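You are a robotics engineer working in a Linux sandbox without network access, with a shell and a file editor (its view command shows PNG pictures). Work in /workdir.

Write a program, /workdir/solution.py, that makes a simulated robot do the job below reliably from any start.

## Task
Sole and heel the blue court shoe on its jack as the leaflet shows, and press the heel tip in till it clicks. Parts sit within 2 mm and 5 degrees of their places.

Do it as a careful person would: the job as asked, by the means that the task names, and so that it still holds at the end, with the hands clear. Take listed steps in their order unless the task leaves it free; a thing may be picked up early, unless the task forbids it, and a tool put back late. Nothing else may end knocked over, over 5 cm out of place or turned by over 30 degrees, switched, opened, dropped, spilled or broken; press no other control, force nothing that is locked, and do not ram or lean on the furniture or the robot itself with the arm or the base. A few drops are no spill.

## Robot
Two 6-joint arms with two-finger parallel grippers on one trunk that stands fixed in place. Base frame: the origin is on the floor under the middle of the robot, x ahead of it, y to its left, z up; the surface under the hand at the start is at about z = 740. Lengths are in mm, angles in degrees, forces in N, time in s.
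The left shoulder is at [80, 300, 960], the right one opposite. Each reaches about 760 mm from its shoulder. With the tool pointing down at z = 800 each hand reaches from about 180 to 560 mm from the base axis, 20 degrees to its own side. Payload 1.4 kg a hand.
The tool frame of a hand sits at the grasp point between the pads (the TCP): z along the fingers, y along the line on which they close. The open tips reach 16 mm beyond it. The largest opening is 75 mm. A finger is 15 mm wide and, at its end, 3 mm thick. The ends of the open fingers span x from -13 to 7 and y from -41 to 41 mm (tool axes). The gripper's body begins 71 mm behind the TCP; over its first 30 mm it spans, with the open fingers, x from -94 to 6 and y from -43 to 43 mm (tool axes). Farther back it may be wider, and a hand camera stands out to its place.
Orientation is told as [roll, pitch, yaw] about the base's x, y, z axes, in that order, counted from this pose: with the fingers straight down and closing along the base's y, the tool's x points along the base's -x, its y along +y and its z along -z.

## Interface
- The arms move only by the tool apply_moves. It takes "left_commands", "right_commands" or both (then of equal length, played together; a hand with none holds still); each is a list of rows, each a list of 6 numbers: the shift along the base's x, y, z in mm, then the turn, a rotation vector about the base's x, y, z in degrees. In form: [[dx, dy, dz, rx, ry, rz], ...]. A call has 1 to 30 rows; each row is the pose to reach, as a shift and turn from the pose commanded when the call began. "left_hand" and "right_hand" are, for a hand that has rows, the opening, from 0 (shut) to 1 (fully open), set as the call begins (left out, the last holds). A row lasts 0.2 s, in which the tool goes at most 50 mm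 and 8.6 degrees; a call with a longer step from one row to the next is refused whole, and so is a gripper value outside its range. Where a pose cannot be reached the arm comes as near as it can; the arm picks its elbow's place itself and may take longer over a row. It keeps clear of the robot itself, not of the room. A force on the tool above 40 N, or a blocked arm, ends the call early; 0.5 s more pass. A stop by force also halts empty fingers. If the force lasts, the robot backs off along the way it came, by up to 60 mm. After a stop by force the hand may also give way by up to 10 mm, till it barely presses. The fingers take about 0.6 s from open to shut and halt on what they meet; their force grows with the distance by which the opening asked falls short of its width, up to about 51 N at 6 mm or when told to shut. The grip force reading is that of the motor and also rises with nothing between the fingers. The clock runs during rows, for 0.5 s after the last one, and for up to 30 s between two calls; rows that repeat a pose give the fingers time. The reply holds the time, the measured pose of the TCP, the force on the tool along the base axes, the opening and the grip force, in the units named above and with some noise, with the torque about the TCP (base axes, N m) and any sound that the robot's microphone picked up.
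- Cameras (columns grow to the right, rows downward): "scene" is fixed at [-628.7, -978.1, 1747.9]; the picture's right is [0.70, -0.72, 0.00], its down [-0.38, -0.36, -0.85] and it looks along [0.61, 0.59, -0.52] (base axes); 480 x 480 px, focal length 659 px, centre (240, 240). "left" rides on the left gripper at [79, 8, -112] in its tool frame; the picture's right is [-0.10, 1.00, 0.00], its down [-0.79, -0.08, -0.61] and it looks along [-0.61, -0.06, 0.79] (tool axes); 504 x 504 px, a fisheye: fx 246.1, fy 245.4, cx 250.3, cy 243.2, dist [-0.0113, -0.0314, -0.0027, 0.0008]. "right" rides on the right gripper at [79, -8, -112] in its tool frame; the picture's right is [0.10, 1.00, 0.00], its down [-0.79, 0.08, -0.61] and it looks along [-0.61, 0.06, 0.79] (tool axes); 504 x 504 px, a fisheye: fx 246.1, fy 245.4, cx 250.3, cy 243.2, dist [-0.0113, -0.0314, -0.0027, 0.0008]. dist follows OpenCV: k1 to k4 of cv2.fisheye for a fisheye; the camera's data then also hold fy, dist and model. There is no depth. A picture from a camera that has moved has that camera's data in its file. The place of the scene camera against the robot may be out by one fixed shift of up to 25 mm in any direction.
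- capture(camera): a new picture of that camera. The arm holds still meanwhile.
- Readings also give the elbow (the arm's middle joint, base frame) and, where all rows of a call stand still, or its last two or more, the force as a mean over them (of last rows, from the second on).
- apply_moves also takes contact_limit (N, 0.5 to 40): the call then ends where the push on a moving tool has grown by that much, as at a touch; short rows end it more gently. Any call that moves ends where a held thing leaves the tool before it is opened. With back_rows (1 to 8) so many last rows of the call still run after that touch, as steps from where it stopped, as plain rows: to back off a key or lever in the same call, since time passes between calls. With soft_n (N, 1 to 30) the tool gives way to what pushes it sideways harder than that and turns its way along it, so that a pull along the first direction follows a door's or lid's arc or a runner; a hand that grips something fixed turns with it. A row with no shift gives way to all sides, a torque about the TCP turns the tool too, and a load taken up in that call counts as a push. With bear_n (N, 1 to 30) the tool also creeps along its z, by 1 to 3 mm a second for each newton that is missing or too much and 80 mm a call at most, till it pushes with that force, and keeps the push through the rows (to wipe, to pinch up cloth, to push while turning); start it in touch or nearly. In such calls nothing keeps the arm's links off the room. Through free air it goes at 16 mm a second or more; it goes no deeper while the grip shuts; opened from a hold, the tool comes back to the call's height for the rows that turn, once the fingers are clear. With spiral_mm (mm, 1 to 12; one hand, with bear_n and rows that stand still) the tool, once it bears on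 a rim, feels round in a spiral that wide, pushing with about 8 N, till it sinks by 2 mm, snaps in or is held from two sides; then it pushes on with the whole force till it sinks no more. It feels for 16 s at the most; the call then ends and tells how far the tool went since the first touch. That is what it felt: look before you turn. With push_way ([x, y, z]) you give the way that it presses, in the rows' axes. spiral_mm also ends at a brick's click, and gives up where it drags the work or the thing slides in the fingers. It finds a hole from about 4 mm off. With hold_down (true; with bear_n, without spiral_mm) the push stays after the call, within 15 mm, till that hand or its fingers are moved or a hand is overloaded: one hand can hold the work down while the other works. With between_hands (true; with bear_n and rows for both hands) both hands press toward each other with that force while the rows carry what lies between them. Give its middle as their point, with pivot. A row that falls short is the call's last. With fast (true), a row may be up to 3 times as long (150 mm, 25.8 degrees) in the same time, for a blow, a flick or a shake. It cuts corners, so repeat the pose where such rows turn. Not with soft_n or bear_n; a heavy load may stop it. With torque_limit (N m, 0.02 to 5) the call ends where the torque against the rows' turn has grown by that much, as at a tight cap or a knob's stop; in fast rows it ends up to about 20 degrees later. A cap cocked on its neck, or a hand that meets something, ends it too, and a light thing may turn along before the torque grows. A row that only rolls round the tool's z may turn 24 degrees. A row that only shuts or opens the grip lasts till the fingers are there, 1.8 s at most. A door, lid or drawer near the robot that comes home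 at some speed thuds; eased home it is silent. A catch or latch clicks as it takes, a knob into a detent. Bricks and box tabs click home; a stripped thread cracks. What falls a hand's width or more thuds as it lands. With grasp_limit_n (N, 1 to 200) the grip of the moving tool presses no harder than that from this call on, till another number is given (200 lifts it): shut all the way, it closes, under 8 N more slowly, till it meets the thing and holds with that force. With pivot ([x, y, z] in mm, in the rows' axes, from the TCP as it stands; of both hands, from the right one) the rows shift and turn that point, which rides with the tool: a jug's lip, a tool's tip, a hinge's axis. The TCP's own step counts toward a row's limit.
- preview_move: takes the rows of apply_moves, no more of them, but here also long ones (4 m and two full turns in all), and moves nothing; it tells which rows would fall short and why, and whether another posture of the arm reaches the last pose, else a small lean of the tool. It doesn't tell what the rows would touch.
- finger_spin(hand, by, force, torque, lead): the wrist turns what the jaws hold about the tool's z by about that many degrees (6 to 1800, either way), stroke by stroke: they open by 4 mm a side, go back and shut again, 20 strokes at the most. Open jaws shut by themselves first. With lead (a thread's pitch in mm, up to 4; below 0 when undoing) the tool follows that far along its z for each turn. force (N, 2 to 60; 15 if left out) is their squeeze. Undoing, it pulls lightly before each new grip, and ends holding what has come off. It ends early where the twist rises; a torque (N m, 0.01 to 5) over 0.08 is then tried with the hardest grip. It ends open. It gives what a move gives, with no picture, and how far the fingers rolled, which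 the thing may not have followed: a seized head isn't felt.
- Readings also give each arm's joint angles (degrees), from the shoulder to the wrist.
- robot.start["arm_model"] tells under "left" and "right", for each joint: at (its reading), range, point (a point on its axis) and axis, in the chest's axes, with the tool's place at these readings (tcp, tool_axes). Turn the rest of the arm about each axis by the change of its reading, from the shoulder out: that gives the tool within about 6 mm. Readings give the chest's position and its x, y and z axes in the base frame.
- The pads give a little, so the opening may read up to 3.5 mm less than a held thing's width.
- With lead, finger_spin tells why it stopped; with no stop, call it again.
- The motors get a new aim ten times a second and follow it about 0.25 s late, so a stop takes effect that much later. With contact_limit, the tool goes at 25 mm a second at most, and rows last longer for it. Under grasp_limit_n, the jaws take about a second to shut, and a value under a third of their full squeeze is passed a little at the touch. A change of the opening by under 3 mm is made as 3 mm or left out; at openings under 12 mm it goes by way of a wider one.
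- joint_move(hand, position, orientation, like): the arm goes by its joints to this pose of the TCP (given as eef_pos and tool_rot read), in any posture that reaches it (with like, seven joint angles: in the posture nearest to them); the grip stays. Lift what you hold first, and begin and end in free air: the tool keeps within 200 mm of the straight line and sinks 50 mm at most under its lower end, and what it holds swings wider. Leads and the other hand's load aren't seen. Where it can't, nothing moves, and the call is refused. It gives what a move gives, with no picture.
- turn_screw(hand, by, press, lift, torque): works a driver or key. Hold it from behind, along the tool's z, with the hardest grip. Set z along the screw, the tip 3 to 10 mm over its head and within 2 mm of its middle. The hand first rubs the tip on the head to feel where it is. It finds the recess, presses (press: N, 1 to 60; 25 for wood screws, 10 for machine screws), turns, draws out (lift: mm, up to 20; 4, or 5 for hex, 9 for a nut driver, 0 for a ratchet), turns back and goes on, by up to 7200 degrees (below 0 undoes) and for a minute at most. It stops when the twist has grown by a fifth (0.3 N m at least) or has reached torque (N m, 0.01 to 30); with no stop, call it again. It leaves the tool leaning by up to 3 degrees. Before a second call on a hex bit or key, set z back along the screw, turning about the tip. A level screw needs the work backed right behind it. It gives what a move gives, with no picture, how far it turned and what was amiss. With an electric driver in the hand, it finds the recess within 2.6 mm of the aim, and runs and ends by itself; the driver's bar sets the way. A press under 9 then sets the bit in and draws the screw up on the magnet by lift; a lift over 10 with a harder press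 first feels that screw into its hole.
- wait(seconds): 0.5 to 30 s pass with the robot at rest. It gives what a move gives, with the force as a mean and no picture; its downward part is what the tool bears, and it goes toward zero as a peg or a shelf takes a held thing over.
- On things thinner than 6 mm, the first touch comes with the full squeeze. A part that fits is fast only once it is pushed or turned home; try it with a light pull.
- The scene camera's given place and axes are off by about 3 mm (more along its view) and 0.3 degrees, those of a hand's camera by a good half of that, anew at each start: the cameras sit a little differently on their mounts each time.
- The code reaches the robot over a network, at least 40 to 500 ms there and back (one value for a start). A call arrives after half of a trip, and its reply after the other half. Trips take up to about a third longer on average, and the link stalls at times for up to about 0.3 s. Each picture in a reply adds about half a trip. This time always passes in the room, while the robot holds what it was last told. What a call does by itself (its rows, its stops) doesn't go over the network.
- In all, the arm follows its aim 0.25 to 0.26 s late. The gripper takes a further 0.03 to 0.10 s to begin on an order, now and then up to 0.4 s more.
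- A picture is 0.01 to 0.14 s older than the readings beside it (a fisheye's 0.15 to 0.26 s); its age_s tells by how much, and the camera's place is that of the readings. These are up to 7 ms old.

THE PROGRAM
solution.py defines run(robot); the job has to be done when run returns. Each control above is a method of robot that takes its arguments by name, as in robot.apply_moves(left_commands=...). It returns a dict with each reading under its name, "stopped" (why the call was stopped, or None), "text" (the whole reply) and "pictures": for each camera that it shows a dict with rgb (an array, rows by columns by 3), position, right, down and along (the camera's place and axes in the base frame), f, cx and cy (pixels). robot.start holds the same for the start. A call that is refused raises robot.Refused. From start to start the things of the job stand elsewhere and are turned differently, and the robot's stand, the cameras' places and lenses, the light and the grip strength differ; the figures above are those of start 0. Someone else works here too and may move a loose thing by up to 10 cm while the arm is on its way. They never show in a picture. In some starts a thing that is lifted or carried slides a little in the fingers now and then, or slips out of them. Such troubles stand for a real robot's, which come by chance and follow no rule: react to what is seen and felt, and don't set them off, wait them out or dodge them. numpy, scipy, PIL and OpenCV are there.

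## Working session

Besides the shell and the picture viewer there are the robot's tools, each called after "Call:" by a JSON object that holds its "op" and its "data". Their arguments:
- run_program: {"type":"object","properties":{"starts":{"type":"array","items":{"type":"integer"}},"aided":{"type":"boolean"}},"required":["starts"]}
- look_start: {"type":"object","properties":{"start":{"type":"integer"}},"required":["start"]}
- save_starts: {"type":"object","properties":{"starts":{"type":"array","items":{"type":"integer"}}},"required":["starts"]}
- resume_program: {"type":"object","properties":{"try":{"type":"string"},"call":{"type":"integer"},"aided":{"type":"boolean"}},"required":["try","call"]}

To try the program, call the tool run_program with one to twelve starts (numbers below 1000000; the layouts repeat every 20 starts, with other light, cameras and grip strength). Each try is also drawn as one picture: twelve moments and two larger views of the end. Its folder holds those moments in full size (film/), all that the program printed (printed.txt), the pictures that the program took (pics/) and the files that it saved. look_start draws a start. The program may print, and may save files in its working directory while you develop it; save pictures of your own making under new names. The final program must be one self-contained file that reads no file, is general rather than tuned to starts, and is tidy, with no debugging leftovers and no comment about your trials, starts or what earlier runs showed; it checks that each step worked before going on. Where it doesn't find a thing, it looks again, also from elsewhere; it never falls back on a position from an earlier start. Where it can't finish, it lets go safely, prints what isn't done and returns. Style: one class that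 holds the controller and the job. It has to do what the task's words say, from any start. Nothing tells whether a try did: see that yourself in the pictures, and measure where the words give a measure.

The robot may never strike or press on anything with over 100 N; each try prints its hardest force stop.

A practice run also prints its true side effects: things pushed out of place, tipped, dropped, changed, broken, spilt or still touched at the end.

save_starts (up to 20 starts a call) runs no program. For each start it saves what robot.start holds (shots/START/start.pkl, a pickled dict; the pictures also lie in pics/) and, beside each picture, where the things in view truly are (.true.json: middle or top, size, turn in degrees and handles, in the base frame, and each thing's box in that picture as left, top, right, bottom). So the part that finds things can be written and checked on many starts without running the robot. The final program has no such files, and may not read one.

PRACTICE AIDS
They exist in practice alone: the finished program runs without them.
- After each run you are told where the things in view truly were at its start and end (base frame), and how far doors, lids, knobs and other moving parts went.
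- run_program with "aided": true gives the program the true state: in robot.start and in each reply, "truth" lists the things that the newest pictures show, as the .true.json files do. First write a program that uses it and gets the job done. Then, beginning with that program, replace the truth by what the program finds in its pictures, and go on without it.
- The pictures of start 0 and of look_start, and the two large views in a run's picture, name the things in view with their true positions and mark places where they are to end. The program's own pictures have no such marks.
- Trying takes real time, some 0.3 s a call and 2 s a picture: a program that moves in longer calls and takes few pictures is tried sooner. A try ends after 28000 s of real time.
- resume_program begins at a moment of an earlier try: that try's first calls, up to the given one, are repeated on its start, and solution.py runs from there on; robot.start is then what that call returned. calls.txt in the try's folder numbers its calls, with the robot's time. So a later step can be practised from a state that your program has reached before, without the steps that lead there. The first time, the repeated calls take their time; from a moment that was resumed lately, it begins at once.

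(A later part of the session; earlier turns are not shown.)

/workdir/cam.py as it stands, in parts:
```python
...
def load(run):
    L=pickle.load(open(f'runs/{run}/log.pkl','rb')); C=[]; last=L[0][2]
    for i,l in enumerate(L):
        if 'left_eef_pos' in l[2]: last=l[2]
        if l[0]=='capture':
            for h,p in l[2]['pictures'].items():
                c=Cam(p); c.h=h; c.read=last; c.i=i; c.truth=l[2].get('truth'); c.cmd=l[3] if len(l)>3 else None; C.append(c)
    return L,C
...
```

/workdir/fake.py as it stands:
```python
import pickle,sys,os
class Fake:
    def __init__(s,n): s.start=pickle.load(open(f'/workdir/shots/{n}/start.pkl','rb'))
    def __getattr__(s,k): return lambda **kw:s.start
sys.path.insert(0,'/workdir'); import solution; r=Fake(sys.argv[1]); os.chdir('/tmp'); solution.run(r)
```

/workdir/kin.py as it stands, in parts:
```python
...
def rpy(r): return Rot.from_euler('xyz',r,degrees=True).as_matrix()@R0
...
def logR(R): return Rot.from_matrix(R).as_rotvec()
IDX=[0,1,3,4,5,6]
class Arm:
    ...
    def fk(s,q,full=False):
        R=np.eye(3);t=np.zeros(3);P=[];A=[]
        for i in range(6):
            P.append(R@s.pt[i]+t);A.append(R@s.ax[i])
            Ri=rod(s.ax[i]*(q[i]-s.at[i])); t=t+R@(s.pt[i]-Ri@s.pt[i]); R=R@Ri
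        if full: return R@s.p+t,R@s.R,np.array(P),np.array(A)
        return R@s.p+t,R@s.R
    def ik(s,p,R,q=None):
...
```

```bash
cd /workdir; for r in runs/009* runs/01*; do grep -E 'begin|moves|pics|end' $r/printed.txt; done; cat runs/009*/printed.txt
```

```text
begin 00:58:59
moves 46.159762144088745 52.4
pics 4.193840265274048
end 00:59:54
begin 00:58:59
moves 56.62080383300781 66.2
pics 4.838988304138184
end 01:00:06
begin 00:59:00
moves 44.480937480926514 51.2
pics 4.148185729980469
end 00:59:53
begin 00:58:59
[-0.3 -0.2  3.  -1.3 -1.1 -0.2]
joint 6 1
[[ 0.1  0.1  0.1  0.1  0.1  0.1  0.1  0.1  0.1  0.1  0.1  0.1  0.1  0.1]
 [ 0.   0.   0.   0.   0.   0.   0.   0.   0.   0.   0.   0.   0.  -0.1]
 [ 0.   0.  -0.3 -0.4 -0.4 -0.4 -0.4 -0.4 -0.4 -0.4 -0.4 -0.4 -0.4 -0.4]
 [ 0.   0.   0.   0.   0.   0.   0.   0.   0.   0.   0.   0.   0.   0. ]
 [ 0.   0.   0.   0.   0.   0.   0.   0.   0.   0.   0.   0.   0.   0. ]
 [ 0.   0.   0.4  0.4  0.5  0.9  0.9  0.9  1.2  1.2  1.6  1.6  1.6  1.9]]
joint 5 1
[[ 0.   0.   0.1  0.1  0.1  0.1  0.1  0.1  0.1  0.1  0.1  0.1  0.1  0.1]
 [ 0.1  0.1  0.1  0.1  0.1  0.   0.1  0.   0.   0.   0.   0.   0.   0. ]
 [ 0.  -0.1 -0.1 -0.1 -0.1 -0.1 -0.1 -0.1 -0.1 -0.1 -0.1 -0.1 -0.2 -0.2]
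 [ 0.   0.1  0.1  0.1  0.1  0.1  0.1  0.1  0.1  0.1  0.1  0.1  0.1  0.1]
 [ 0.   0.6  0.6  0.6  1.   1.   1.   1.3  1.3  1.6  1.6  2.   2.   2. ]
 [ 0.   0.3  0.4  0.4  0.3  0.3  0.3  0.3  0.3  0.3  0.3  0.3  0.3  0.3]]
joint 4 1
[[ 0.   0.   0.   0.   0.   0.1  0.1  0.   0.1  0.1  0.1  0.1  0.   0. ]
 [ 0.   0.   0.   0.   0.   0.   0.   0.   0.   0.   0.   0.   0.   0. ]
 [ 0.   0.1  0.   0.   0.   0.   0.   0.   0.   0.   0.   0.  -0.1 -0.1]
 [ 0.   0.   0.4  0.4  0.4  0.7  0.7  0.7  1.   1.   1.3  1.3  1.7  1.7]
 [ 0.   0.   0.1  0.1  0.1  0.2  0.2  0.2  0.3  0.3  0.4  0.4  0.4  0.4]
 [ 0.   0.   0.   0.   0.   0.   0.   0.   0.   0.   0.   0.   0.   0. ]]
joint 4 3
[[ 0.   0.   0.   0.1  0.1  0.1  0.1  0.1  0.1  0.1  0.1  0.1  0.2  0.2]
 [ 0.   0.   0.   0.   0.   0.   0.   0.   0.   0.   0.  -0.1  0.   0. ]
 [ 0.   0.   0.  -0.1  0.   0.   0.   0.  -0.2 -0.2 -0.2 -0.2 -0.2 -0.2]
 [ 0.   0.3  0.3  0.7  0.7  0.9  0.9  0.9  1.7  1.7  1.7  1.7  2.3  2.3]
 [ 0.   0.   0.   0.   0.   0.   0.   0.   0.   0.   0.   0.   0.   0. ]
 [ 0.   0.   0.   0.   0.   0.   0.   0.   0.   0.   0.   0.   0.   0. ]]
moves 46.159762144088745 52.4
pics 4.193840265274048
0 [ 0.1 -0.3 -0.1] 53.6
1 [ 0.2 -0.3  0. ] 54.6
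2 [ 0.5 -0.8  0.1] 55.4
3 [ 1.2 -0.2  0.5] 56.1
2 [1.  0.3 0.6] 56.9
1 [1.1 0.  0.6] 57.7
clock: 57.7
left_eef_pos: [399.6, 301.0, 885.2]
left_tool_rot: [0.2, -0.6, -0.2]
left_wrist_force: [0.3, -0.3, -0.5]
left_ft_torque: [-0.03, 0.04, 0.02]
left_opening: 75.0
left_finger_force: 0.2
left_joint angles: [0.0, 26.7, 0.0, 93.2, 59.5, 90.2, -0.3]
left_elbow: [199.1, 300.0, 1196.0]
right_eef_pos: [432.5, -159.9, 941.0]
right_tool_rot: [-2.4, -16.4, -1.6]
right_wrist_force: [0.2, -0.2, -0.9]
right_ft_torque: [0.0, 0.02, -0.02]
right_opening: 75.0
right_finger_force: 0.1
right_joint angles: [21.8, 23.8, 0.0, 83.8, 58.2, 98.6, 22.6]
right_elbow: [178.1, -252.9, 1202.1]
chest position: [0.1, 0.3, 959.7]
chest axes: [[1.0, 0.0, 0.0], [0.0, 1.0, 0.0], [0.0, 0.0, 1.0]]
end 00:59:54
begin 00:58:59
[ 0.1  0.4  2.3 -1.1 -0.  -0.4]
joint 6 1
[[ 0.   0.   0.   0.   0.1  0.1  0.1  0.   0.   0.1  0.1  0.1  0.1  0.1]
 [ 0.   0.   0.   0.  -0.1  0.   0.   0.  -0.1 -0.1 -0.1 -0.1 -0.1 -0.1]
 [ 0.  -0.2 -0.4 -0.4 -0.6 -0.6 -0.6 -0.6 -0.6 -0.6 -0.6 -0.6 -0.6 -0.7]
 [ 0.   0.  -0.3 -0.3  0.1  0.1  0.1 -0.1 -0.1 -0.1 -0.1 -0.1 -0.1 -0.1]
 [ 0.   0.1  0.2  0.2  0.2  0.2  0.2  0.2  0.2  0.2  0.3  0.3  0.4  0.4]
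 [ 0.   0.3  0.4  0.4  0.8  0.8  0.8  1.2  1.2  1.2  1.6  1.6  2.   2. ]]
joint 5 1
[[ 0.   0.   0.1  0.1  0.   0.1  0.1  0.1  0.   0.1  0.   0.   0.   0.1]
 [ 0.   0.   0.   0.   0.   0.   0.   0.   0.   0.   0.   0.   0.   0. ]
 [ 0.   0.   0.   0.   0.   0.   0.   0.   0.   0.   0.   0.   0.   0. ]
 [ 0.   0.  -0.2 -0.2 -0.2 -0.2 -0.2 -0.2 -0.2 -0.2 -0.2 -0.2 -0.2 -0.2]
 [ 0.   0.   0.4  0.4  0.4  1.   1.   1.   0.9  1.5  1.5  1.5  1.5  2.1]
 [ 0.   0.   0.3  0.3  0.3  0.3  0.3  0.3  0.3  0.3  0.3  0.2  0.3  0.3]]
joint 4 1
[[ 0.   0.   0.   0.  -0.1 -0.1 -0.1 -0.1  0.   0.   0.   0.   0.   0. ]
 [ 0.  -0.1 -0.1 -0.1 -0.1  0.  -0.1 -0.1 -0.1 -0.1 -0.1 -0.1 -0.1 -0.1]
 [ 0.   0.   0.   0.   0.   0.   0.   0.   0.   0.   0.   0.   0.   0. ]
 [ 0.   0.5  0.5  0.5  0.7  0.7  0.7  1.1  1.1  1.2  1.2  1.9  1.9  1.9]
 [ 0.   0.   0.   0.  -0.1 -0.1 -0.1 -0.1 -0.1 -0.1 -0.1  0.   0.   0. ]
 [ 0.   0.   0.   0.   0.   0.   0.   0.   0.   0.   0.   0.   0.   0. ]]
joint 4 3
[[0.  0.  0.  0.  0.  0.  0.  0.  0.1 0.1 0.1 0.1 0.1 0.1]
 [0.  0.  0.  0.  0.  0.  0.  0.  0.  0.  0.  0.  0.  0. ]
 [0.1 0.1 0.1 0.1 0.1 0.1 0.1 0.1 0.1 0.1 0.1 0.1 0.1 0.1]
 [0.  0.5 0.5 0.7 0.7 0.7 0.8 0.8 1.5 1.6 1.6 1.8 1.8 1.9]
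 [0.  0.  0.  0.  0.  0.  0.  0.  0.1 0.1 0.1 0.1 0.1 0.1]
 [0.  0.  0.  0.  0.  0.  0.  0.  0.  0.  0.  0.  0.  0. ]]
moves 56.62080383300781 66.2
pics 4.838988304138184
0 [ 0.2 -0.4 -0.2] 69.1
1 [ 0.2 -0.4 -0.3] 70.1
2 [ 0.6 -1.  -0.4] 71.1
3 [ 0.6 -1.  -0.5] 72.1
2 [ 0.6 -1.  -0.4] 73.2
1 [ 0.6 -0.7 -0.3] 74.2
clock: 74.2
left_eef_pos: [397.6, 301.0, 886.2]
left_tool_rot: [-0.3, -0.2, 0.0]
left_wrist_force: [-0.1, -0.6, -0.7]
left_ft_torque: [0.02, 0.0, 0.01]
left_opening: 75.1
left_finger_force: 0.0
left_joint angles: [-0.3, 26.6, 0.0, 93.1, 60.1, 89.7, -0.3]
left_elbow: [197.9, 300.8, 1196.1]
right_eef_pos: [435.5, -160.1, 939.9]
right_tool_rot: [-3.5, -17.1, -1.1]
right_wrist_force: [-0.3, -0.5, -0.1]
right_ft_torque: [-0.03, 0.03, 0.02]
right_opening: 75.1
right_finger_force: 0.0
right_joint angles: [22.1, 24.2, 0.0, 83.6, 57.8, 99.8, 22.5]
right_elbow: [178.9, -252.1, 1200.9]
chest position: [-0.0, -0.2, 960.0]
chest axes: [[1.0, 0.0, 0.0], [0.0, 1.0, 0.0], [0.0, 0.0, 1.0]]
end 01:00:06
begin 00:59:00
[ 0.3  0.3  2.1 -1.   0.2 -0.3]
joint 6 1
[[ 0.   0.   0.1  0.   0.   0.   0.1  0.1  0.   0.   0.   0.   0.   0. ]
 [ 0.   0.   0.   0.   0.   0.  -0.1 -0.1 -0.1 -0.1 -0.1 -0.1 -0.2 -0.2]
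 [ 0.   0.  -0.5 -0.5 -0.5 -0.5 -0.3 -0.3 -0.3 -0.3 -0.4 -0.3 -0.3 -0.3]
 [ 0.   0.   0.2  0.1  0.1  0.1 -0.2 -0.2  0.   0.   0.  -0.1 -0.1 -0.1]
 [ 0.   0.   0.1  0.1  0.1  0.1  0.1  0.1  0.   0.   0.   0.1  0.   0. ]
 [ 0.   0.   0.4  0.7  0.7  0.7  0.9  0.9  1.1  1.1  1.1  1.6  1.6  1.6]]
joint 5 1
[[ 0.   0.   0.   0.   0.   0.  -0.1  0.   0.   0.   0.   0.1  0.   0. ]
 [ 0.   0.   0.   0.   0.   0.   0.   0.   0.   0.   0.   0.   0.   0. ]
 [ 0.   0.   0.   0.  -0.1 -0.1 -0.1  0.   0.   0.   0.  -0.1 -0.1 -0.1]
 [ 0.   0.   0.   0.   0.   0.   0.  -0.2 -0.2 -0.2 -0.2  0.1  0.1  0. ]
 [ 0.3  0.3  0.5  0.5  0.5  0.5  0.7  1.3  1.3  1.3  1.3  1.9  1.9  1.9]
 [ 0.2  0.2  0.4  0.4  0.4  0.4  0.5  0.5  0.6  0.6  0.6  0.6  0.6  0.6]]
joint 4 1
[[ 0.   0.   0.   0.   0.   0.   0.1  0.   0.   0.   0.   0.   0.   0. ]
 [ 0.   0.   0.   0.   0.   0.   0.   0.   0.   0.   0.   0.   0.   0. ]
 [ 0.   0.   0.   0.1  0.1  0.1  0.1  0.1  0.1  0.1  0.1  0.1  0.1  0.1]
 [ 0.1  0.1  0.2  0.2  0.2  0.3  0.8  0.8  1.1  1.1  1.4  1.4  1.7  1.7]
 [ 0.   0.   0.1  0.1  0.1  0.2  0.3  0.3  0.3  0.3  0.3  0.3  0.3  0.3]
 [ 0.   0.   0.   0.   0.  -0.1  0.   0.   0.   0.   0.   0.   0.   0. ]]
joint 4 3
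[[ 0.   0.   0.   0.   0.1  0.   0.   0.1  0.1  0.1  0.1  0.1  0.1  0.1]
 [ 0.   0.  -0.1 -0.1 -0.1 -0.1 -0.1 -0.1 -0.1 -0.1 -0.1 -0.1 -0.1 -0.1]
 [ 0.   0.   0.   0.   0.   0.   0.   0.   0.   0.   0.   0.   0.  -0.1]
 [ 0.3  0.5  0.5  0.7  0.7  0.8  0.8  1.6  1.6  1.6  1.6  1.7  1.7  2.5]
 [ 0.   0.   0.   0.   0.   0.   0.   0.   0.   0.   0.1  0.   0.   0.1]
 [ 0.   0.   0.   0.   0.   0.   0.   0.   0.   0.   0.   0.   0.   0. ]]
moves 44.480937480926514 51.2
pics 4.148185729980469
0 [ 0.2 -0.4 -0.1] 52.3
1 [ 0.2 -0.4 -0.1] 53.0
2 [ 0.9 -0.4  0.3] 53.8
3 [ 0.9 -0.4  0.4] 54.6
2 [ 1.  -0.4  0.4] 55.3
1 [ 0.8 -0.1  0.5] 56.1
clock: 56.1
left_eef_pos: [396.4, 299.5, 886.3]
left_tool_rot: [0.5, 0.1, -0.6]
left_wrist_force: [0.0, -0.3, 0.5]
left_ft_torque: [0.01, -0.02, 0.01]
left_opening: 74.9
left_finger_force: 0.1
left_joint angles: [0.4, 26.7, 0.0, 93.1, 60.4, 90.5, -0.2]
left_elbow: [197.8, 299.1, 1196.0]
right_eef_pos: [432.9, -160.8, 940.4]
right_tool_rot: [-3.6, -16.5, -1.0]
right_wrist_force: [-0.8, -0.3, 0.8]
right_ft_torque: [-0.03, -0.03, 0.0]
right_opening: 74.9
right_finger_force: 0.1
right_joint angles: [22.1, 24.2, 0.0, 83.5, 58.5, 99.8, 22.5]
right_elbow: [179.1, -251.9, 1200.9]
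chest position: [-0.1, 0.0, 959.9]
chest axes: [[1.0, 0.0, 0.0], [0.0, 1.0, 0.0], [0.0, 0.0, 1.0]]
end 00:59:53grep: runs/01*/printed.txt: No such file or directory
```

```bash
cd /workdir
cat > /tmp/m.py <<'E'
import sys; sys.path.insert(0,'/workdir')
from cam import *
np.set_printoptions(suppress=True,precision=2,linewidth=200)
L=pickle.load(open('runs/008_start17/log.pkl','rb')); a=Arm(L[0][2]['arm_model']['right']); h='right'
for l in L[2:30]:
    o=l[2]; qj=np.radians(np.array(o[h+'_joint angles'])[IDX]); q=qj; qc=a.ik(*l[3][h],q)[0]
    p,R,P,A=a.fk(q,True); F=np.array(o[h+'_wrist_force']); M=np.array(o[h+'_ft_torque'])
    tau=(np.cross(A,p-P)/1000)@F+A@M
    print(np.degrees(qc-q),-tau, np.degrees(qc)[1:4])
E
python3 /tmp/m.py
```

```text
[ 0.12  2.07 -3.87  2.09  0.18  0.01] [ 0.04 -0.31 -0.57 -0.45 -0.01  0.04] [39.67 58.33 61.19]
[ 0.12  2.07 -3.87  2.09  0.18  0.01] [ 0.08 -0.25 -0.22 -0.1  -0.01  0.03] [39.67 58.33 61.19]
[ 0.12  1.97 -3.87  2.09  0.18  0.01] [ 0.19 -0.16 -0.4  -0.37 -0.06  0.04] [39.67 58.33 61.19]
[ 0.12  1.97 -3.87  2.09  0.18  0.01] [ 0.77  0.17 -0.13 -0.27 -0.25  0.05] [39.67 58.33 61.19]
[ 0.12  1.97 -3.87  2.09  0.18  0.01] [ 0.19 -0.57 -0.72 -0.47 -0.04  0.06] [39.67 58.33 61.19]
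[ 0.07  1.74 -3.45  1.89  0.16  0.06] [ 0.21 -0.81 -1.52 -1.18 -0.04  0.14] [39.84 58.05 61.29]
[ 0.02  1.71 -3.44  2.    0.14 -0.09] [-0.25 -0.3  -0.86 -0.77  0.1   0.09] [40.01 57.76 61.4 ]
[-0.03  1.68 -3.43  2.    0.13 -0.13] [-0.01 -0.62 -1.12 -0.86 -0.02  0.1 ] [40.18 57.47 61.5 ]
[ 0.02  1.56 -3.32  2.01  0.11 -0.08] [-0.08 -0.31 -0.93 -0.85  0.07  0.07] [40.36 57.18 61.61]
[-0.02  1.73 -3.61  2.11  0.09 -0.13] [ 0.36 -0.25 -0.62 -0.53 -0.1   0.07] [40.53 56.89 61.71]
[-0.07  1.61 -3.31  2.12  0.07 -0.18] [ 0.02 -0.88 -1.56 -1.2   0.02  0.15] [40.71 56.59 61.82]
[-0.02  1.43 -3.02  2.01  0.09 -0.13] [ 0.17 -0.37 -0.43 -0.25 -0.02  0.02] [40.53 56.88 61.71]
[ 0.02  1.26 -2.72  1.91  0.11 -0.08] [ 0.37 -0.39 -0.69 -0.53 -0.1   0.09] [40.36 57.18 61.61]
[-0.03  1.08 -2.43  1.8   0.13 -0.03] [-0.13  0.44  0.41  0.2   0.02 -0.06] [40.18 57.47 61.5 ]
[ 0.02  0.91 -2.24  1.7   0.14  0.01] [-0.11  0.1   0.3   0.27  0.03 -0.03] [40.01 57.76 61.4 ]
[ 0.07  0.74 -2.35  1.59  0.06 -0.04] [-0.09  0.34  0.93  0.82  0.02 -0.06] [39.84 58.05 61.29]
[ 0.12  0.57 -2.27  1.49  0.18  0.01] [-0.2  -0.14  0.21  0.31  0.1  -0.03] [39.67 58.33 61.19]
[ 0.17  0.4  -1.98  1.39  0.1   0.06] [ 0.28  0.07  0.46  0.47 -0.11 -0.01] [39.5  58.62 61.09]
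[ 0.22  0.23 -2.3   1.49  0.11  0.11] [-0.25  0.43  0.69  0.5   0.07 -0.05] [39.33 58.9  60.99]
[ 0.17  0.16 -2.32  1.39  0.13  0.15] [ 0.1   0.09  0.62  0.61 -0.03 -0.04] [39.16 59.18 60.89]
[ 0.22 -0.01 -2.14  1.29  0.15  0.2 ] [ 0.33  0.35  1.38  1.32 -0.16 -0.1 ] [38.99 59.46 60.79]
[ 0.07  0.16 -2.42  1.39  0.13  0.15] [-0.47  0.41  0.92  0.76  0.16 -0.09] [39.16 59.18 60.89]
[ 0.02  0.33 -2.7   1.49  0.11  0.11] [-0.04 -0.11  0.19  0.29  0.05 -0.02] [39.33 58.9  60.99]
[-0.03  0.5  -2.98  1.59  0.1   0.06] [ 0.32 -0.07  0.24  0.31 -0.09 -0.01] [39.5  58.62 61.09]
[ 0.02  0.67 -3.27  1.69  0.08  0.01] [ 0.13 -0.53 -0.39 -0.12  0.    0.04] [39.67 58.33 61.19]
[ 0.09  0.7  -3.09  1.8   0.1   0.08] [-0.58 -0.36 -0.46 -0.3   0.23 -0.03] [39.8  58.11 61.3 ]
[ 0.06  0.93 -2.81  1.7   0.13  0.14] [-0.1  -0.09  0.04  0.1   0.06 -0.01] [39.93 57.89 61.4 ]
[ 0.13  0.96 -3.04  1.81  0.15  0.21] [ 0.08 -0.12 -0.4  -0.36  0.01  0.07] [40.06 57.66 61.51]
```

```bash
mkdir -p /workdir/src; cd /workdir; cat > src/a_geometry.py <<'E'
from types import SimpleNamespace as Record

import cv2
import numpy as np
from scipy.spatial.transform import Rotation

DEG = np.pi / 180
X, Y, Z = np.eye(3)


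# ---------------------------------------------------------------- rigid poses (4 x 4, also in stacks)

def unit(v):
    return v / (np.linalg.norm(v, axis=-1, keepdims=True) + 1e-12)


def skew(v):
    return np.cross(np.eye(3), np.asarray(v, float)[..., None, :])


def frame(position=(0, 0, 0), axes=np.eye(3)):
    position, axes = np.asarray(position, float), np.asarray(axes, float)
    T = np.zeros(np.broadcast_shapes(position.shape[:-1], axes.shape[:-2]) + (4, 4))
    T[..., :3, :3], T[..., :3, 3], T[..., 3, 3] = axes, position, 1
    return T


def turn(axis, degrees):
    a, K = np.asarray(degrees, float)[..., None, None] * DEG, skew(axis)
    return frame(axes=np.eye(3) + np.sin(a) * K + (1 - np.cos(a)) * K @ K)


def inverse(T):
    R = np.swapaxes(T[..., :3, :3], -1, -2)
    return frame(-(R @ T[..., :3, 3:])[..., 0], R)


def carry(T, points):
    points = np.asarray(points, float)
    moved = np.atleast_2d(points) @ np.swapaxes(T[..., :3, :3], -1, -2) + T[..., None, :3, 3]
    return moved[..., 0, :] if points.ndim == 1 else moved


def screw(twist):
    """The pose that a twist (shift, then rotation vector) leads to."""
    K, a = skew(twist[3:]), np.linalg.norm(twist[3:]) + 1e-9
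    b, c = .5 * np.sinc(a / 2 / np.pi) ** 2, 1 / 6 - a * a / 120
    return frame((np.eye(3) + b * K + c * K @ K) @ twist[:3], np.eye(3) + np.sinc(a / np.pi) * K + b * K @ K)


def adjoint(T):
    R = T[:3, :3]
    return np.block([[R, skew(T[:3, 3]) @ R], [np.zeros((3, 3)), R]])


def rotation_vector(T):
    return Rotation.from_matrix(T[..., :3, :3]).as_rotvec() / DEG


def heading(T):
    return np.arctan2(T[..., 1, 0] - T[..., 0, 1], T[..., 0, 0] + T[..., 1, 1]) / DEG


def spread(shift, degrees):
    return np.r_[np.broadcast_to(shift, 3), np.broadcast_to(degrees, 3) * DEG]


# ---------------------------------------------------------------- the arms

SIDE = {'left': 1, 'right': -1}
OTHER = {'left': 'right', 'right': 'left'}
DOWN = turn(Y, 180)
LINKS = np.array([20, 264, 252.24, 74])
ELBOW_BEND = 13.76 * DEG
FLANGE = np.array([44, 0, 166.3])
JOINT_LOW = np.array([-100, -60, 30, -85, -82, -114]) * DEG
JOINT_HIGH = np.array([100, 112, 165, 86, 82, 114]) * DEG


def arm_chain(hand, q):
    """Tool pose, a point on each joint's axis and the axes, for joint angles q."""
    q1, q2, q3, q4, q5, q6 = np.moveaxis(q, -1, 0)
    swing = turn(Z, q1 / DEG)
    out, across = swing[..., :3, 0], swing[..., :3, 1]
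    points = [np.array([60, 300 * SIDE[hand], 960]) + 0 * out]
    for length, a in zip(LINKS, (np.pi / 2 + 0 * q1, q2, q2 + q3 - ELBOW_BEND, q2 + q3 + q4)):
        points.append(points[-1] + length * (np.sin(a)[..., None] * out + np.cos(a)[..., None] * Z))
    wrist = swing @ turn(Y, (q2 + q3 + q4) / DEG - 180)
    T = wrist @ turn(X, -q5 / DEG) @ turn(Z, -q6 / DEG) @ DOWN
    T[..., :3, 3] = points[-1] + T[..., :3, :3] @ FLANGE
    axes = [Z + 0 * out, across, across, across, -wrist[..., :3, 0], T[..., :3, 2]]
    return T, np.stack(points + points[-1:], -2), np.stack(axes, -2)


def arm_joints(hand, T):
    """Joint angles for tool poses; a pose out of reach gets a straight elbow."""
    w = T[..., :3, 3] - T[..., :3, :3] @ FLANGE - [60, 300 * SIDE[hand], 960]
    q1 = np.arctan2(w[..., 1], w[..., 0])
    M = turn(Z, -q1 / DEG) @ T @ DOWN
    pitch = np.arctan2(M[..., 0, 2], M[..., 2, 2]) + np.pi
    r = np.hypot(w[..., 0], w[..., 1]) - LINKS[0] - LINKS[3] * np.sin(pitch)
    z = w[..., 2] - LINKS[3] * np.cos(pitch)
    a, b = LINKS[1:3]
    bend = np.arccos(np.clip((r * r + z * z - a * a - b * b) / (2 * a * b), -1, 1))
    q2 = np.arctan2(r, z) - np.arctan2(b * np.sin(bend), a + b * np.cos(bend))
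    q3 = bend + ELBOW_BEND
    q5, q6 = np.arcsin(np.clip(M[..., 1, 2], -1, 1)), np.arctan2(-M[..., 1, 0], M[..., 1, 1])
    return np.stack([q1, q2, q3, pitch - q2 - q3, q5, q6], -1)


def joint_room(q):
    return np.minimum(q - JOINT_LOW, JOINT_HIGH - q).min(-1) / DEG


def joint_twists(points, axes):
    return np.c_[np.cross(points, axes), axes].T


def gravity_torques(T, points, axes):
    masses = ((points[1:3].mean(0), 1.4, 1), (points[2:4].mean(0), 1, 2), (points[4], .5, 3),
              (carry(T, [-44, 0, -110]), 1, 5))
    return sum((np.cross(c - points, -9.81e-3 * m * Z) * axes).sum(1) * (np.arange(6) <= k) for c, m, k in masses)


def read_joints(hand, reply):
    """Joint angles that agree best with both the joint and the position readings."""
    s = -SIDE[hand]
    q = (np.delete(reply[hand + '_joint angles'], 2) - [0, 0, 0, 0, 90, 0]) * [s, 1, 1, 1, s, s] * DEG
    T, points, axes = arm_chain(hand, q)
    J = np.cross(axes, T[:3, 3] - points).T
    return q + J.T @ np.linalg.solve(J @ J.T + 5000 * np.eye(3), reply[hand + '_eef_pos'] - T[:3, 3])
E
cat > /tmp/m.py <<'E'
import sys,pickle; sys.path.insert(0,'/workdir/src'); sys.path.insert(0,'/workdir')
from a_geometry import *
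from kin import rpy,logR
np.set_printoptions(suppress=True,precision=3,linewidth=200)
L=pickle.load(open('runs/004_start17/log.pkl','rb'))
for h in SIDE:
    E=[];E2=[]
    for l in L:
        o=l[2]
        if h+'_eef_pos' not in o: continue
        s=-SIDE[h]; q=(np.delete(o[h+'_joint angles'],2)-[0,0,0,0,90,0])*[s,1,1,1,s,s]*DEG
        T=arm_chain(h,q)[0]; E.append(np.r_[T[:3,:3].T@(o[h+'_eef_pos']-T[:3,3]),logR(T[:3,:3].T@rpy(o[h+'_tool_rot']))/DEG])
        assert np.abs(arm_joints(h,T)-q).max()<1e-6
        q=read_joints(h,o); T=arm_chain(h,q)[0]; E2.append(np.r_[T[:3,:3].T@(o[h+'_eef_pos']-T[:3,3]),logR(T[:3,:3].T@rpy(o[h+'_tool_rot']))/DEG])
    print(h,np.mean(E,0),np.std(E,0),np.std(E2,0))
P=np.array([[pickle.load(open(f'shots/{s}/start.pkl','rb'))[h+'_eef_pos'] for h in SIDE] for s in range(20)]); print(P.mean(0),P.std(0))
E
python3 /tmp/m.py
cat > solution.py <<'E'
import sys,pickle; sys.path.insert(0,'/workdir/src')
from a_geometry import *
def run(robot):
    h='right'; aim=[read_joints(h,robot.start)]; log=[]
    def send(Q,**k):
        T0=arm_chain(h,aim[0])[0]; T=arm_chain(h,np.array(Q))[0]; aim[0]=Q[-1]
        return robot.apply_moves(right_commands=np.c_[T[:,:3,3]-T0[:3,3],rotation_vector(T@inverse(T0))].tolist(),**k)
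    T0=frame([480,-100,930])@turn(Y,-25)@DOWN; q0=arm_joints(h,T0)
    send(list(np.linspace(aim[0],q0,14)[1:])+[q0]*2)
    rng=np.random.default_rng(0); B=np.array([.5,2.6,1.6,1,1.2,1.2])*DEG; C=np.array([.3,1.3,.8,.6,.6,.6])*DEG
    for mode in ('direct','step','ramp','dither','fastdither','vertical'):
        for i in range(14):
            T=frame(rng.uniform(-2,2,3))@T0; q=arm_joints(h,T)
            Q={'direct':[q],'step':[q-B,q-B,q,q],'ramp':[q-B*k for k in (1,1,.7,.45,.25,.1,0)],
               'dither':[q+C*k for k in (-1.3,-1.3,1.1,1.1,-.95,-.95,.8,.8,-.65,-.65,.5,.5,0)],
               'fastdither':[q+C*k for k in (-1.6,1.5,-1.4,1.3,-1.2,1.1,-1,.9,-.8,.7,-.5,0)],
               'vertical':[arm_joints(h,frame([0,0,z])@T) for z in (14,14,10,6,3,0)]}[mode]
            o=send(Q); log.append((mode,q,T,o))
    pickle.dump(log,open('log.pkl','wb'))
E
python3 fake.py 17
```

```text
left [-0.032 -0.007  0.045  0.002 -0.001  0.003] [0.174 0.164 0.163 0.031 0.031 0.031] [0.005 0.005 0.007 0.024 0.023 0.028]
right [-0.049  0.034 -0.002 -0.004 -0.011 -0.01 ] [0.259 0.261 0.201 0.044 0.05  0.046] [0.008 0.008 0.01  0.035 0.038 0.045]
[[ 397.145  300.125  885.74 ]
 [ 397.55  -300.895  884.435]] [[1.644 1.676 1.2  ]
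 [1.079 1.501 0.206]]
```

Call:
{"op": "run_program", "data": {"starts": [0,12], "aided": true}}

```text
start 0: the program crashed; ended at 107 s after 58 calls; force stops 0; side effects: none; picture: runs/010_start0/film.png
truly, at the start (base frame, mm): steel shank middle [457.0, 172.0, 779.0], turned 178.0 degrees; leather sole middle [415.0, 94.0, 782.0], turned 178.0 degrees; cork filler middle [347.0, -144.0, 759.0], turned -177.0 degrees; rubber tread middle [477.0, -137.0, 760.0], turned -177.0 degrees; block heel middle [493.0, -225.0, 764.0], turned -177.0 degrees; heel plate middle [419.0, -228.0, 759.0], turned -177.0 degrees; heel tip middle [321.0, -311.0, 750.0], turned -155.0 degrees; white strap end middle [347.0, -354.0, 746.0], turned -90.0 degrees; white strap middle [435.0, -355.0, 744.0]; tagged party shoe middle [390.0, 400.0, 760.0], turned -2.0 degrees; parts board middle [417.0, -180.0, 752.0], turned -87.0 degrees; black strap middle [435.0, -414.0, 743.0]; black strap end middle [324.0, -414.0, 746.0], turned -90.0 degrees; white strap end middle [523.0, -354.0, 746.0], turned -90.0 degrees; sole rest middle [416.0, 120.0, 770.0], turned 178.0 degrees; black strap end middle [546.0, -414.0, 746.0], turned -90.0 degrees
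truly, at the end (base frame, mm): steel shank middle [457.0, 172.0, 779.0], turned 178.0 degrees; leather sole middle [415.0, 94.0, 782.0], turned 178.0 degrees; cork filler middle [347.0, -144.0, 759.0], turned -177.0 degrees; rubber tread middle [477.0, -137.0, 760.0], turned -177.0 degrees; block heel middle [493.0, -225.0, 764.0], turned -177.0 degrees; heel plate middle [419.0, -228.0, 759.0], turned -177.0 degrees; heel tip middle [321.0, -311.0, 750.0], turned -155.0 degrees; unsoled court shoe middle [425.0, -29.0, 830.0], turned -180.0 degrees; tagged party shoe middle [390.0, 400.0, 760.0], turned -2.0 degrees; leaflet middle [646.0, -30.0, 873.0], turned -90.0 degrees; parts board middle [417.0, -180.0, 752.0], turned -87.0 degrees; sole rest middle [416.0, 120.0, 770.0], turned 178.0 degrees; pink shoe box right lid wing middle [399.0, 514.0, 741.0], turned to 0.0 degrees (shut 90.0, open 0.0); pink shoe box right back ear middle [297.0, 499.0, 741.0], turned to 0.0 degrees (shut 90.0, open 0.0); pink shoe box right inner wall middle [198.0, 426.0, 741.0], turned to 0.0 degrees (shut 90.0, open 0.0); pink shoe box right wall top middle [198.0, 460.0, 741.0], turned to 0.0 degrees (shut 90.0, open 0.0)
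truly, parts that move: pink shoe box right lid wing turns from 90 (shut) to 0 (open) degrees: 0 at the start, 0 to 0 on the way, 0 at the end; pink shoe box right back ear turns from 90 (shut) to 0 (open) degrees: 0 at the start, 0 to 0 on the way, 0 at the end; pink shoe box right inner wall turns from 90 (shut) to 0 (open) degrees: 0 at the start, 0 to 0 on the way, 0 at the end; pink shoe box right wall top turns from 90 (shut) to 0 (open) degrees: 0 at the start, 0 to 0 on the way, 0 at the end
Traceback (most recent call last):
  File "solution.py", line 18, in run
    o=send(Q); log.append((mode,q,T,o))
  File "solution.py", line 7, in send
    return robot.apply_moves(right_commands=np.c_[T[:,:3,3]-T0[:3,3],rotation_vector(T@inverse(T0))].tolist(),**k)
           ~~~~~~~~~~~~~~~~~^^^^^^^^^^^^^^^^^^^^^^^^^^^^^^^^^^^^^^^^^^^^^^^^^^^^^^^^^^^^^^^^^^^^^^^^^^^^^^^^^^^^^^
Refused: row 2 steps farther than a row can; nothing moved

start 12: the program crashed; ended at 121 s after 58 calls; force stops 0; side effects: none; picture: runs/010_start12/film.png
truly, at the start (base frame, mm): steel shank middle [408.0, 238.0, 779.0], turned -180.0 degrees; leather sole middle [368.0, 159.0, 782.0], turned -180.0 degrees; cork filler middle [301.0, -84.0, 759.0], turned -177.0 degrees; rubber tread middle [431.0, -78.0, 760.0], turned -177.0 degrees; block heel middle [447.0, -165.0, 764.0], turned -177.0 degrees; heel plate middle [373.0, -169.0, 759.0], turned -177.0 degrees; heel tip middle [416.0, -281.0, 748.0], turned 3.0 degrees; white strap middle [385.0, -305.0, 744.0]; white strap end middle [473.0, -304.0, 746.0], turned -90.0 degrees; black strap middle [385.0, -364.0, 743.0]; white strap end middle [297.0, -304.0, 746.0], turned -90.0 degrees; black strap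 end middle [496.0, -364.0, 746.0], turned -90.0 degrees; sole rest middle [368.0, 184.0, 770.0], turned -180.0 degrees; black strap end middle [274.0, -364.0, 746.0], turned -90.0 degrees; tagged party shoe middle [340.0, 450.0, 760.0], turned -2.0 degrees; cork sandal sole middle [385.0, -469.0, 760.0], turned 0.0 degrees
truly, at the end (base frame, mm): steel shank middle [408.0, 238.0, 779.0], turned -180.0 degrees; leather sole middle [368.0, 159.0, 782.0], turned -180.0 degrees; cork filler middle [301.0, -84.0, 759.0], turned -177.0 degrees; rubber tread middle [431.0, -78.0, 760.0], turned -177.0 degrees; block heel middle [447.0, -165.0, 764.0], turned -177.0 degrees; heel plate middle [373.0, -169.0, 759.0], turned -177.0 degrees; heel tip middle [416.0, -281.0, 748.0], turned 3.0 degrees; unsoled court shoe middle [375.0, 21.0, 830.0], turned -180.0 degrees; sole rest middle [368.0, 184.0, 770.0], turned -180.0 degrees; leaflet middle [596.0, 20.0, 873.0], turned -90.0 degrees; tagged party shoe middle [340.0, 450.0, 760.0], turned -2.0 degrees; parts board middle [371.0, -121.0, 752.0], turned -87.0 degrees; white strap end middle [473.0, -304.0, 746.0], turned -90.0 degrees; white strap middle [385.0, -305.0, 744.0]; pink shoe box right lid wing middle [349.0, 564.0, 741.0], turned to 0.0 degrees (shut 90.0, open 0.0); black strap end middle [496.0, -364.0, 746.0], turned -90.0 degrees
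truly, parts that move: pink shoe box right lid wing turns from 90 (shut) to 0 (open) degrees: 0 at the start, 0 to 0 on the way, 0 at the end; pink shoe box right back ear turns from 90 (shut) to 0 (open) degrees: 0 at the start, 0 to 0 on the way, 0 at the end
Traceback (most recent call last):
  File "solution.py", line 18, in run
    o=send(Q); log.append((mode,q,T,o))
  File "solution.py", line 7, in send
    return robot.apply_moves(right_commands=np.c_[T[:,:3,3]-T0[:3,3],rotation_vector(T@inverse(T0))].tolist(),**k)
           ~~~~~~~~~~~~~~~~~^^^^^^^^^^^^^^^^^^^^^^^^^^^^^^^^^^^^^^^^^^^^^^^^^^^^^^^^^^^^^^^^^^^^^^^^^^^^^^^^^^^^^^
Refused: row 2 steps farther than a row can; nothing moved
```

```bash
cd /workdir; cat > /tmp/m.py <<'E'
import sys,pickle,glob; sys.path.insert(0,'/workdir/src')
from a_geometry import *
np.set_printoptions(suppress=True,precision=2,linewidth=200)
for f in sorted(glob.glob('runs/010*/log.pkl')):
    L=pickle.load(open(f,'rb'))
    for m in dict.fromkeys(l[0] for l in L):
        e=np.array([np.r_[o['right_eef_pos']-T[:3,3],(read_joints('right',o)-q)/DEG] for mm,q,T,o in L if mm==m])[1:]
        print('%-10s'%m,e.mean(0),e.std(0))
E
python3 /tmp/m.py
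```

```text
(no output)
```

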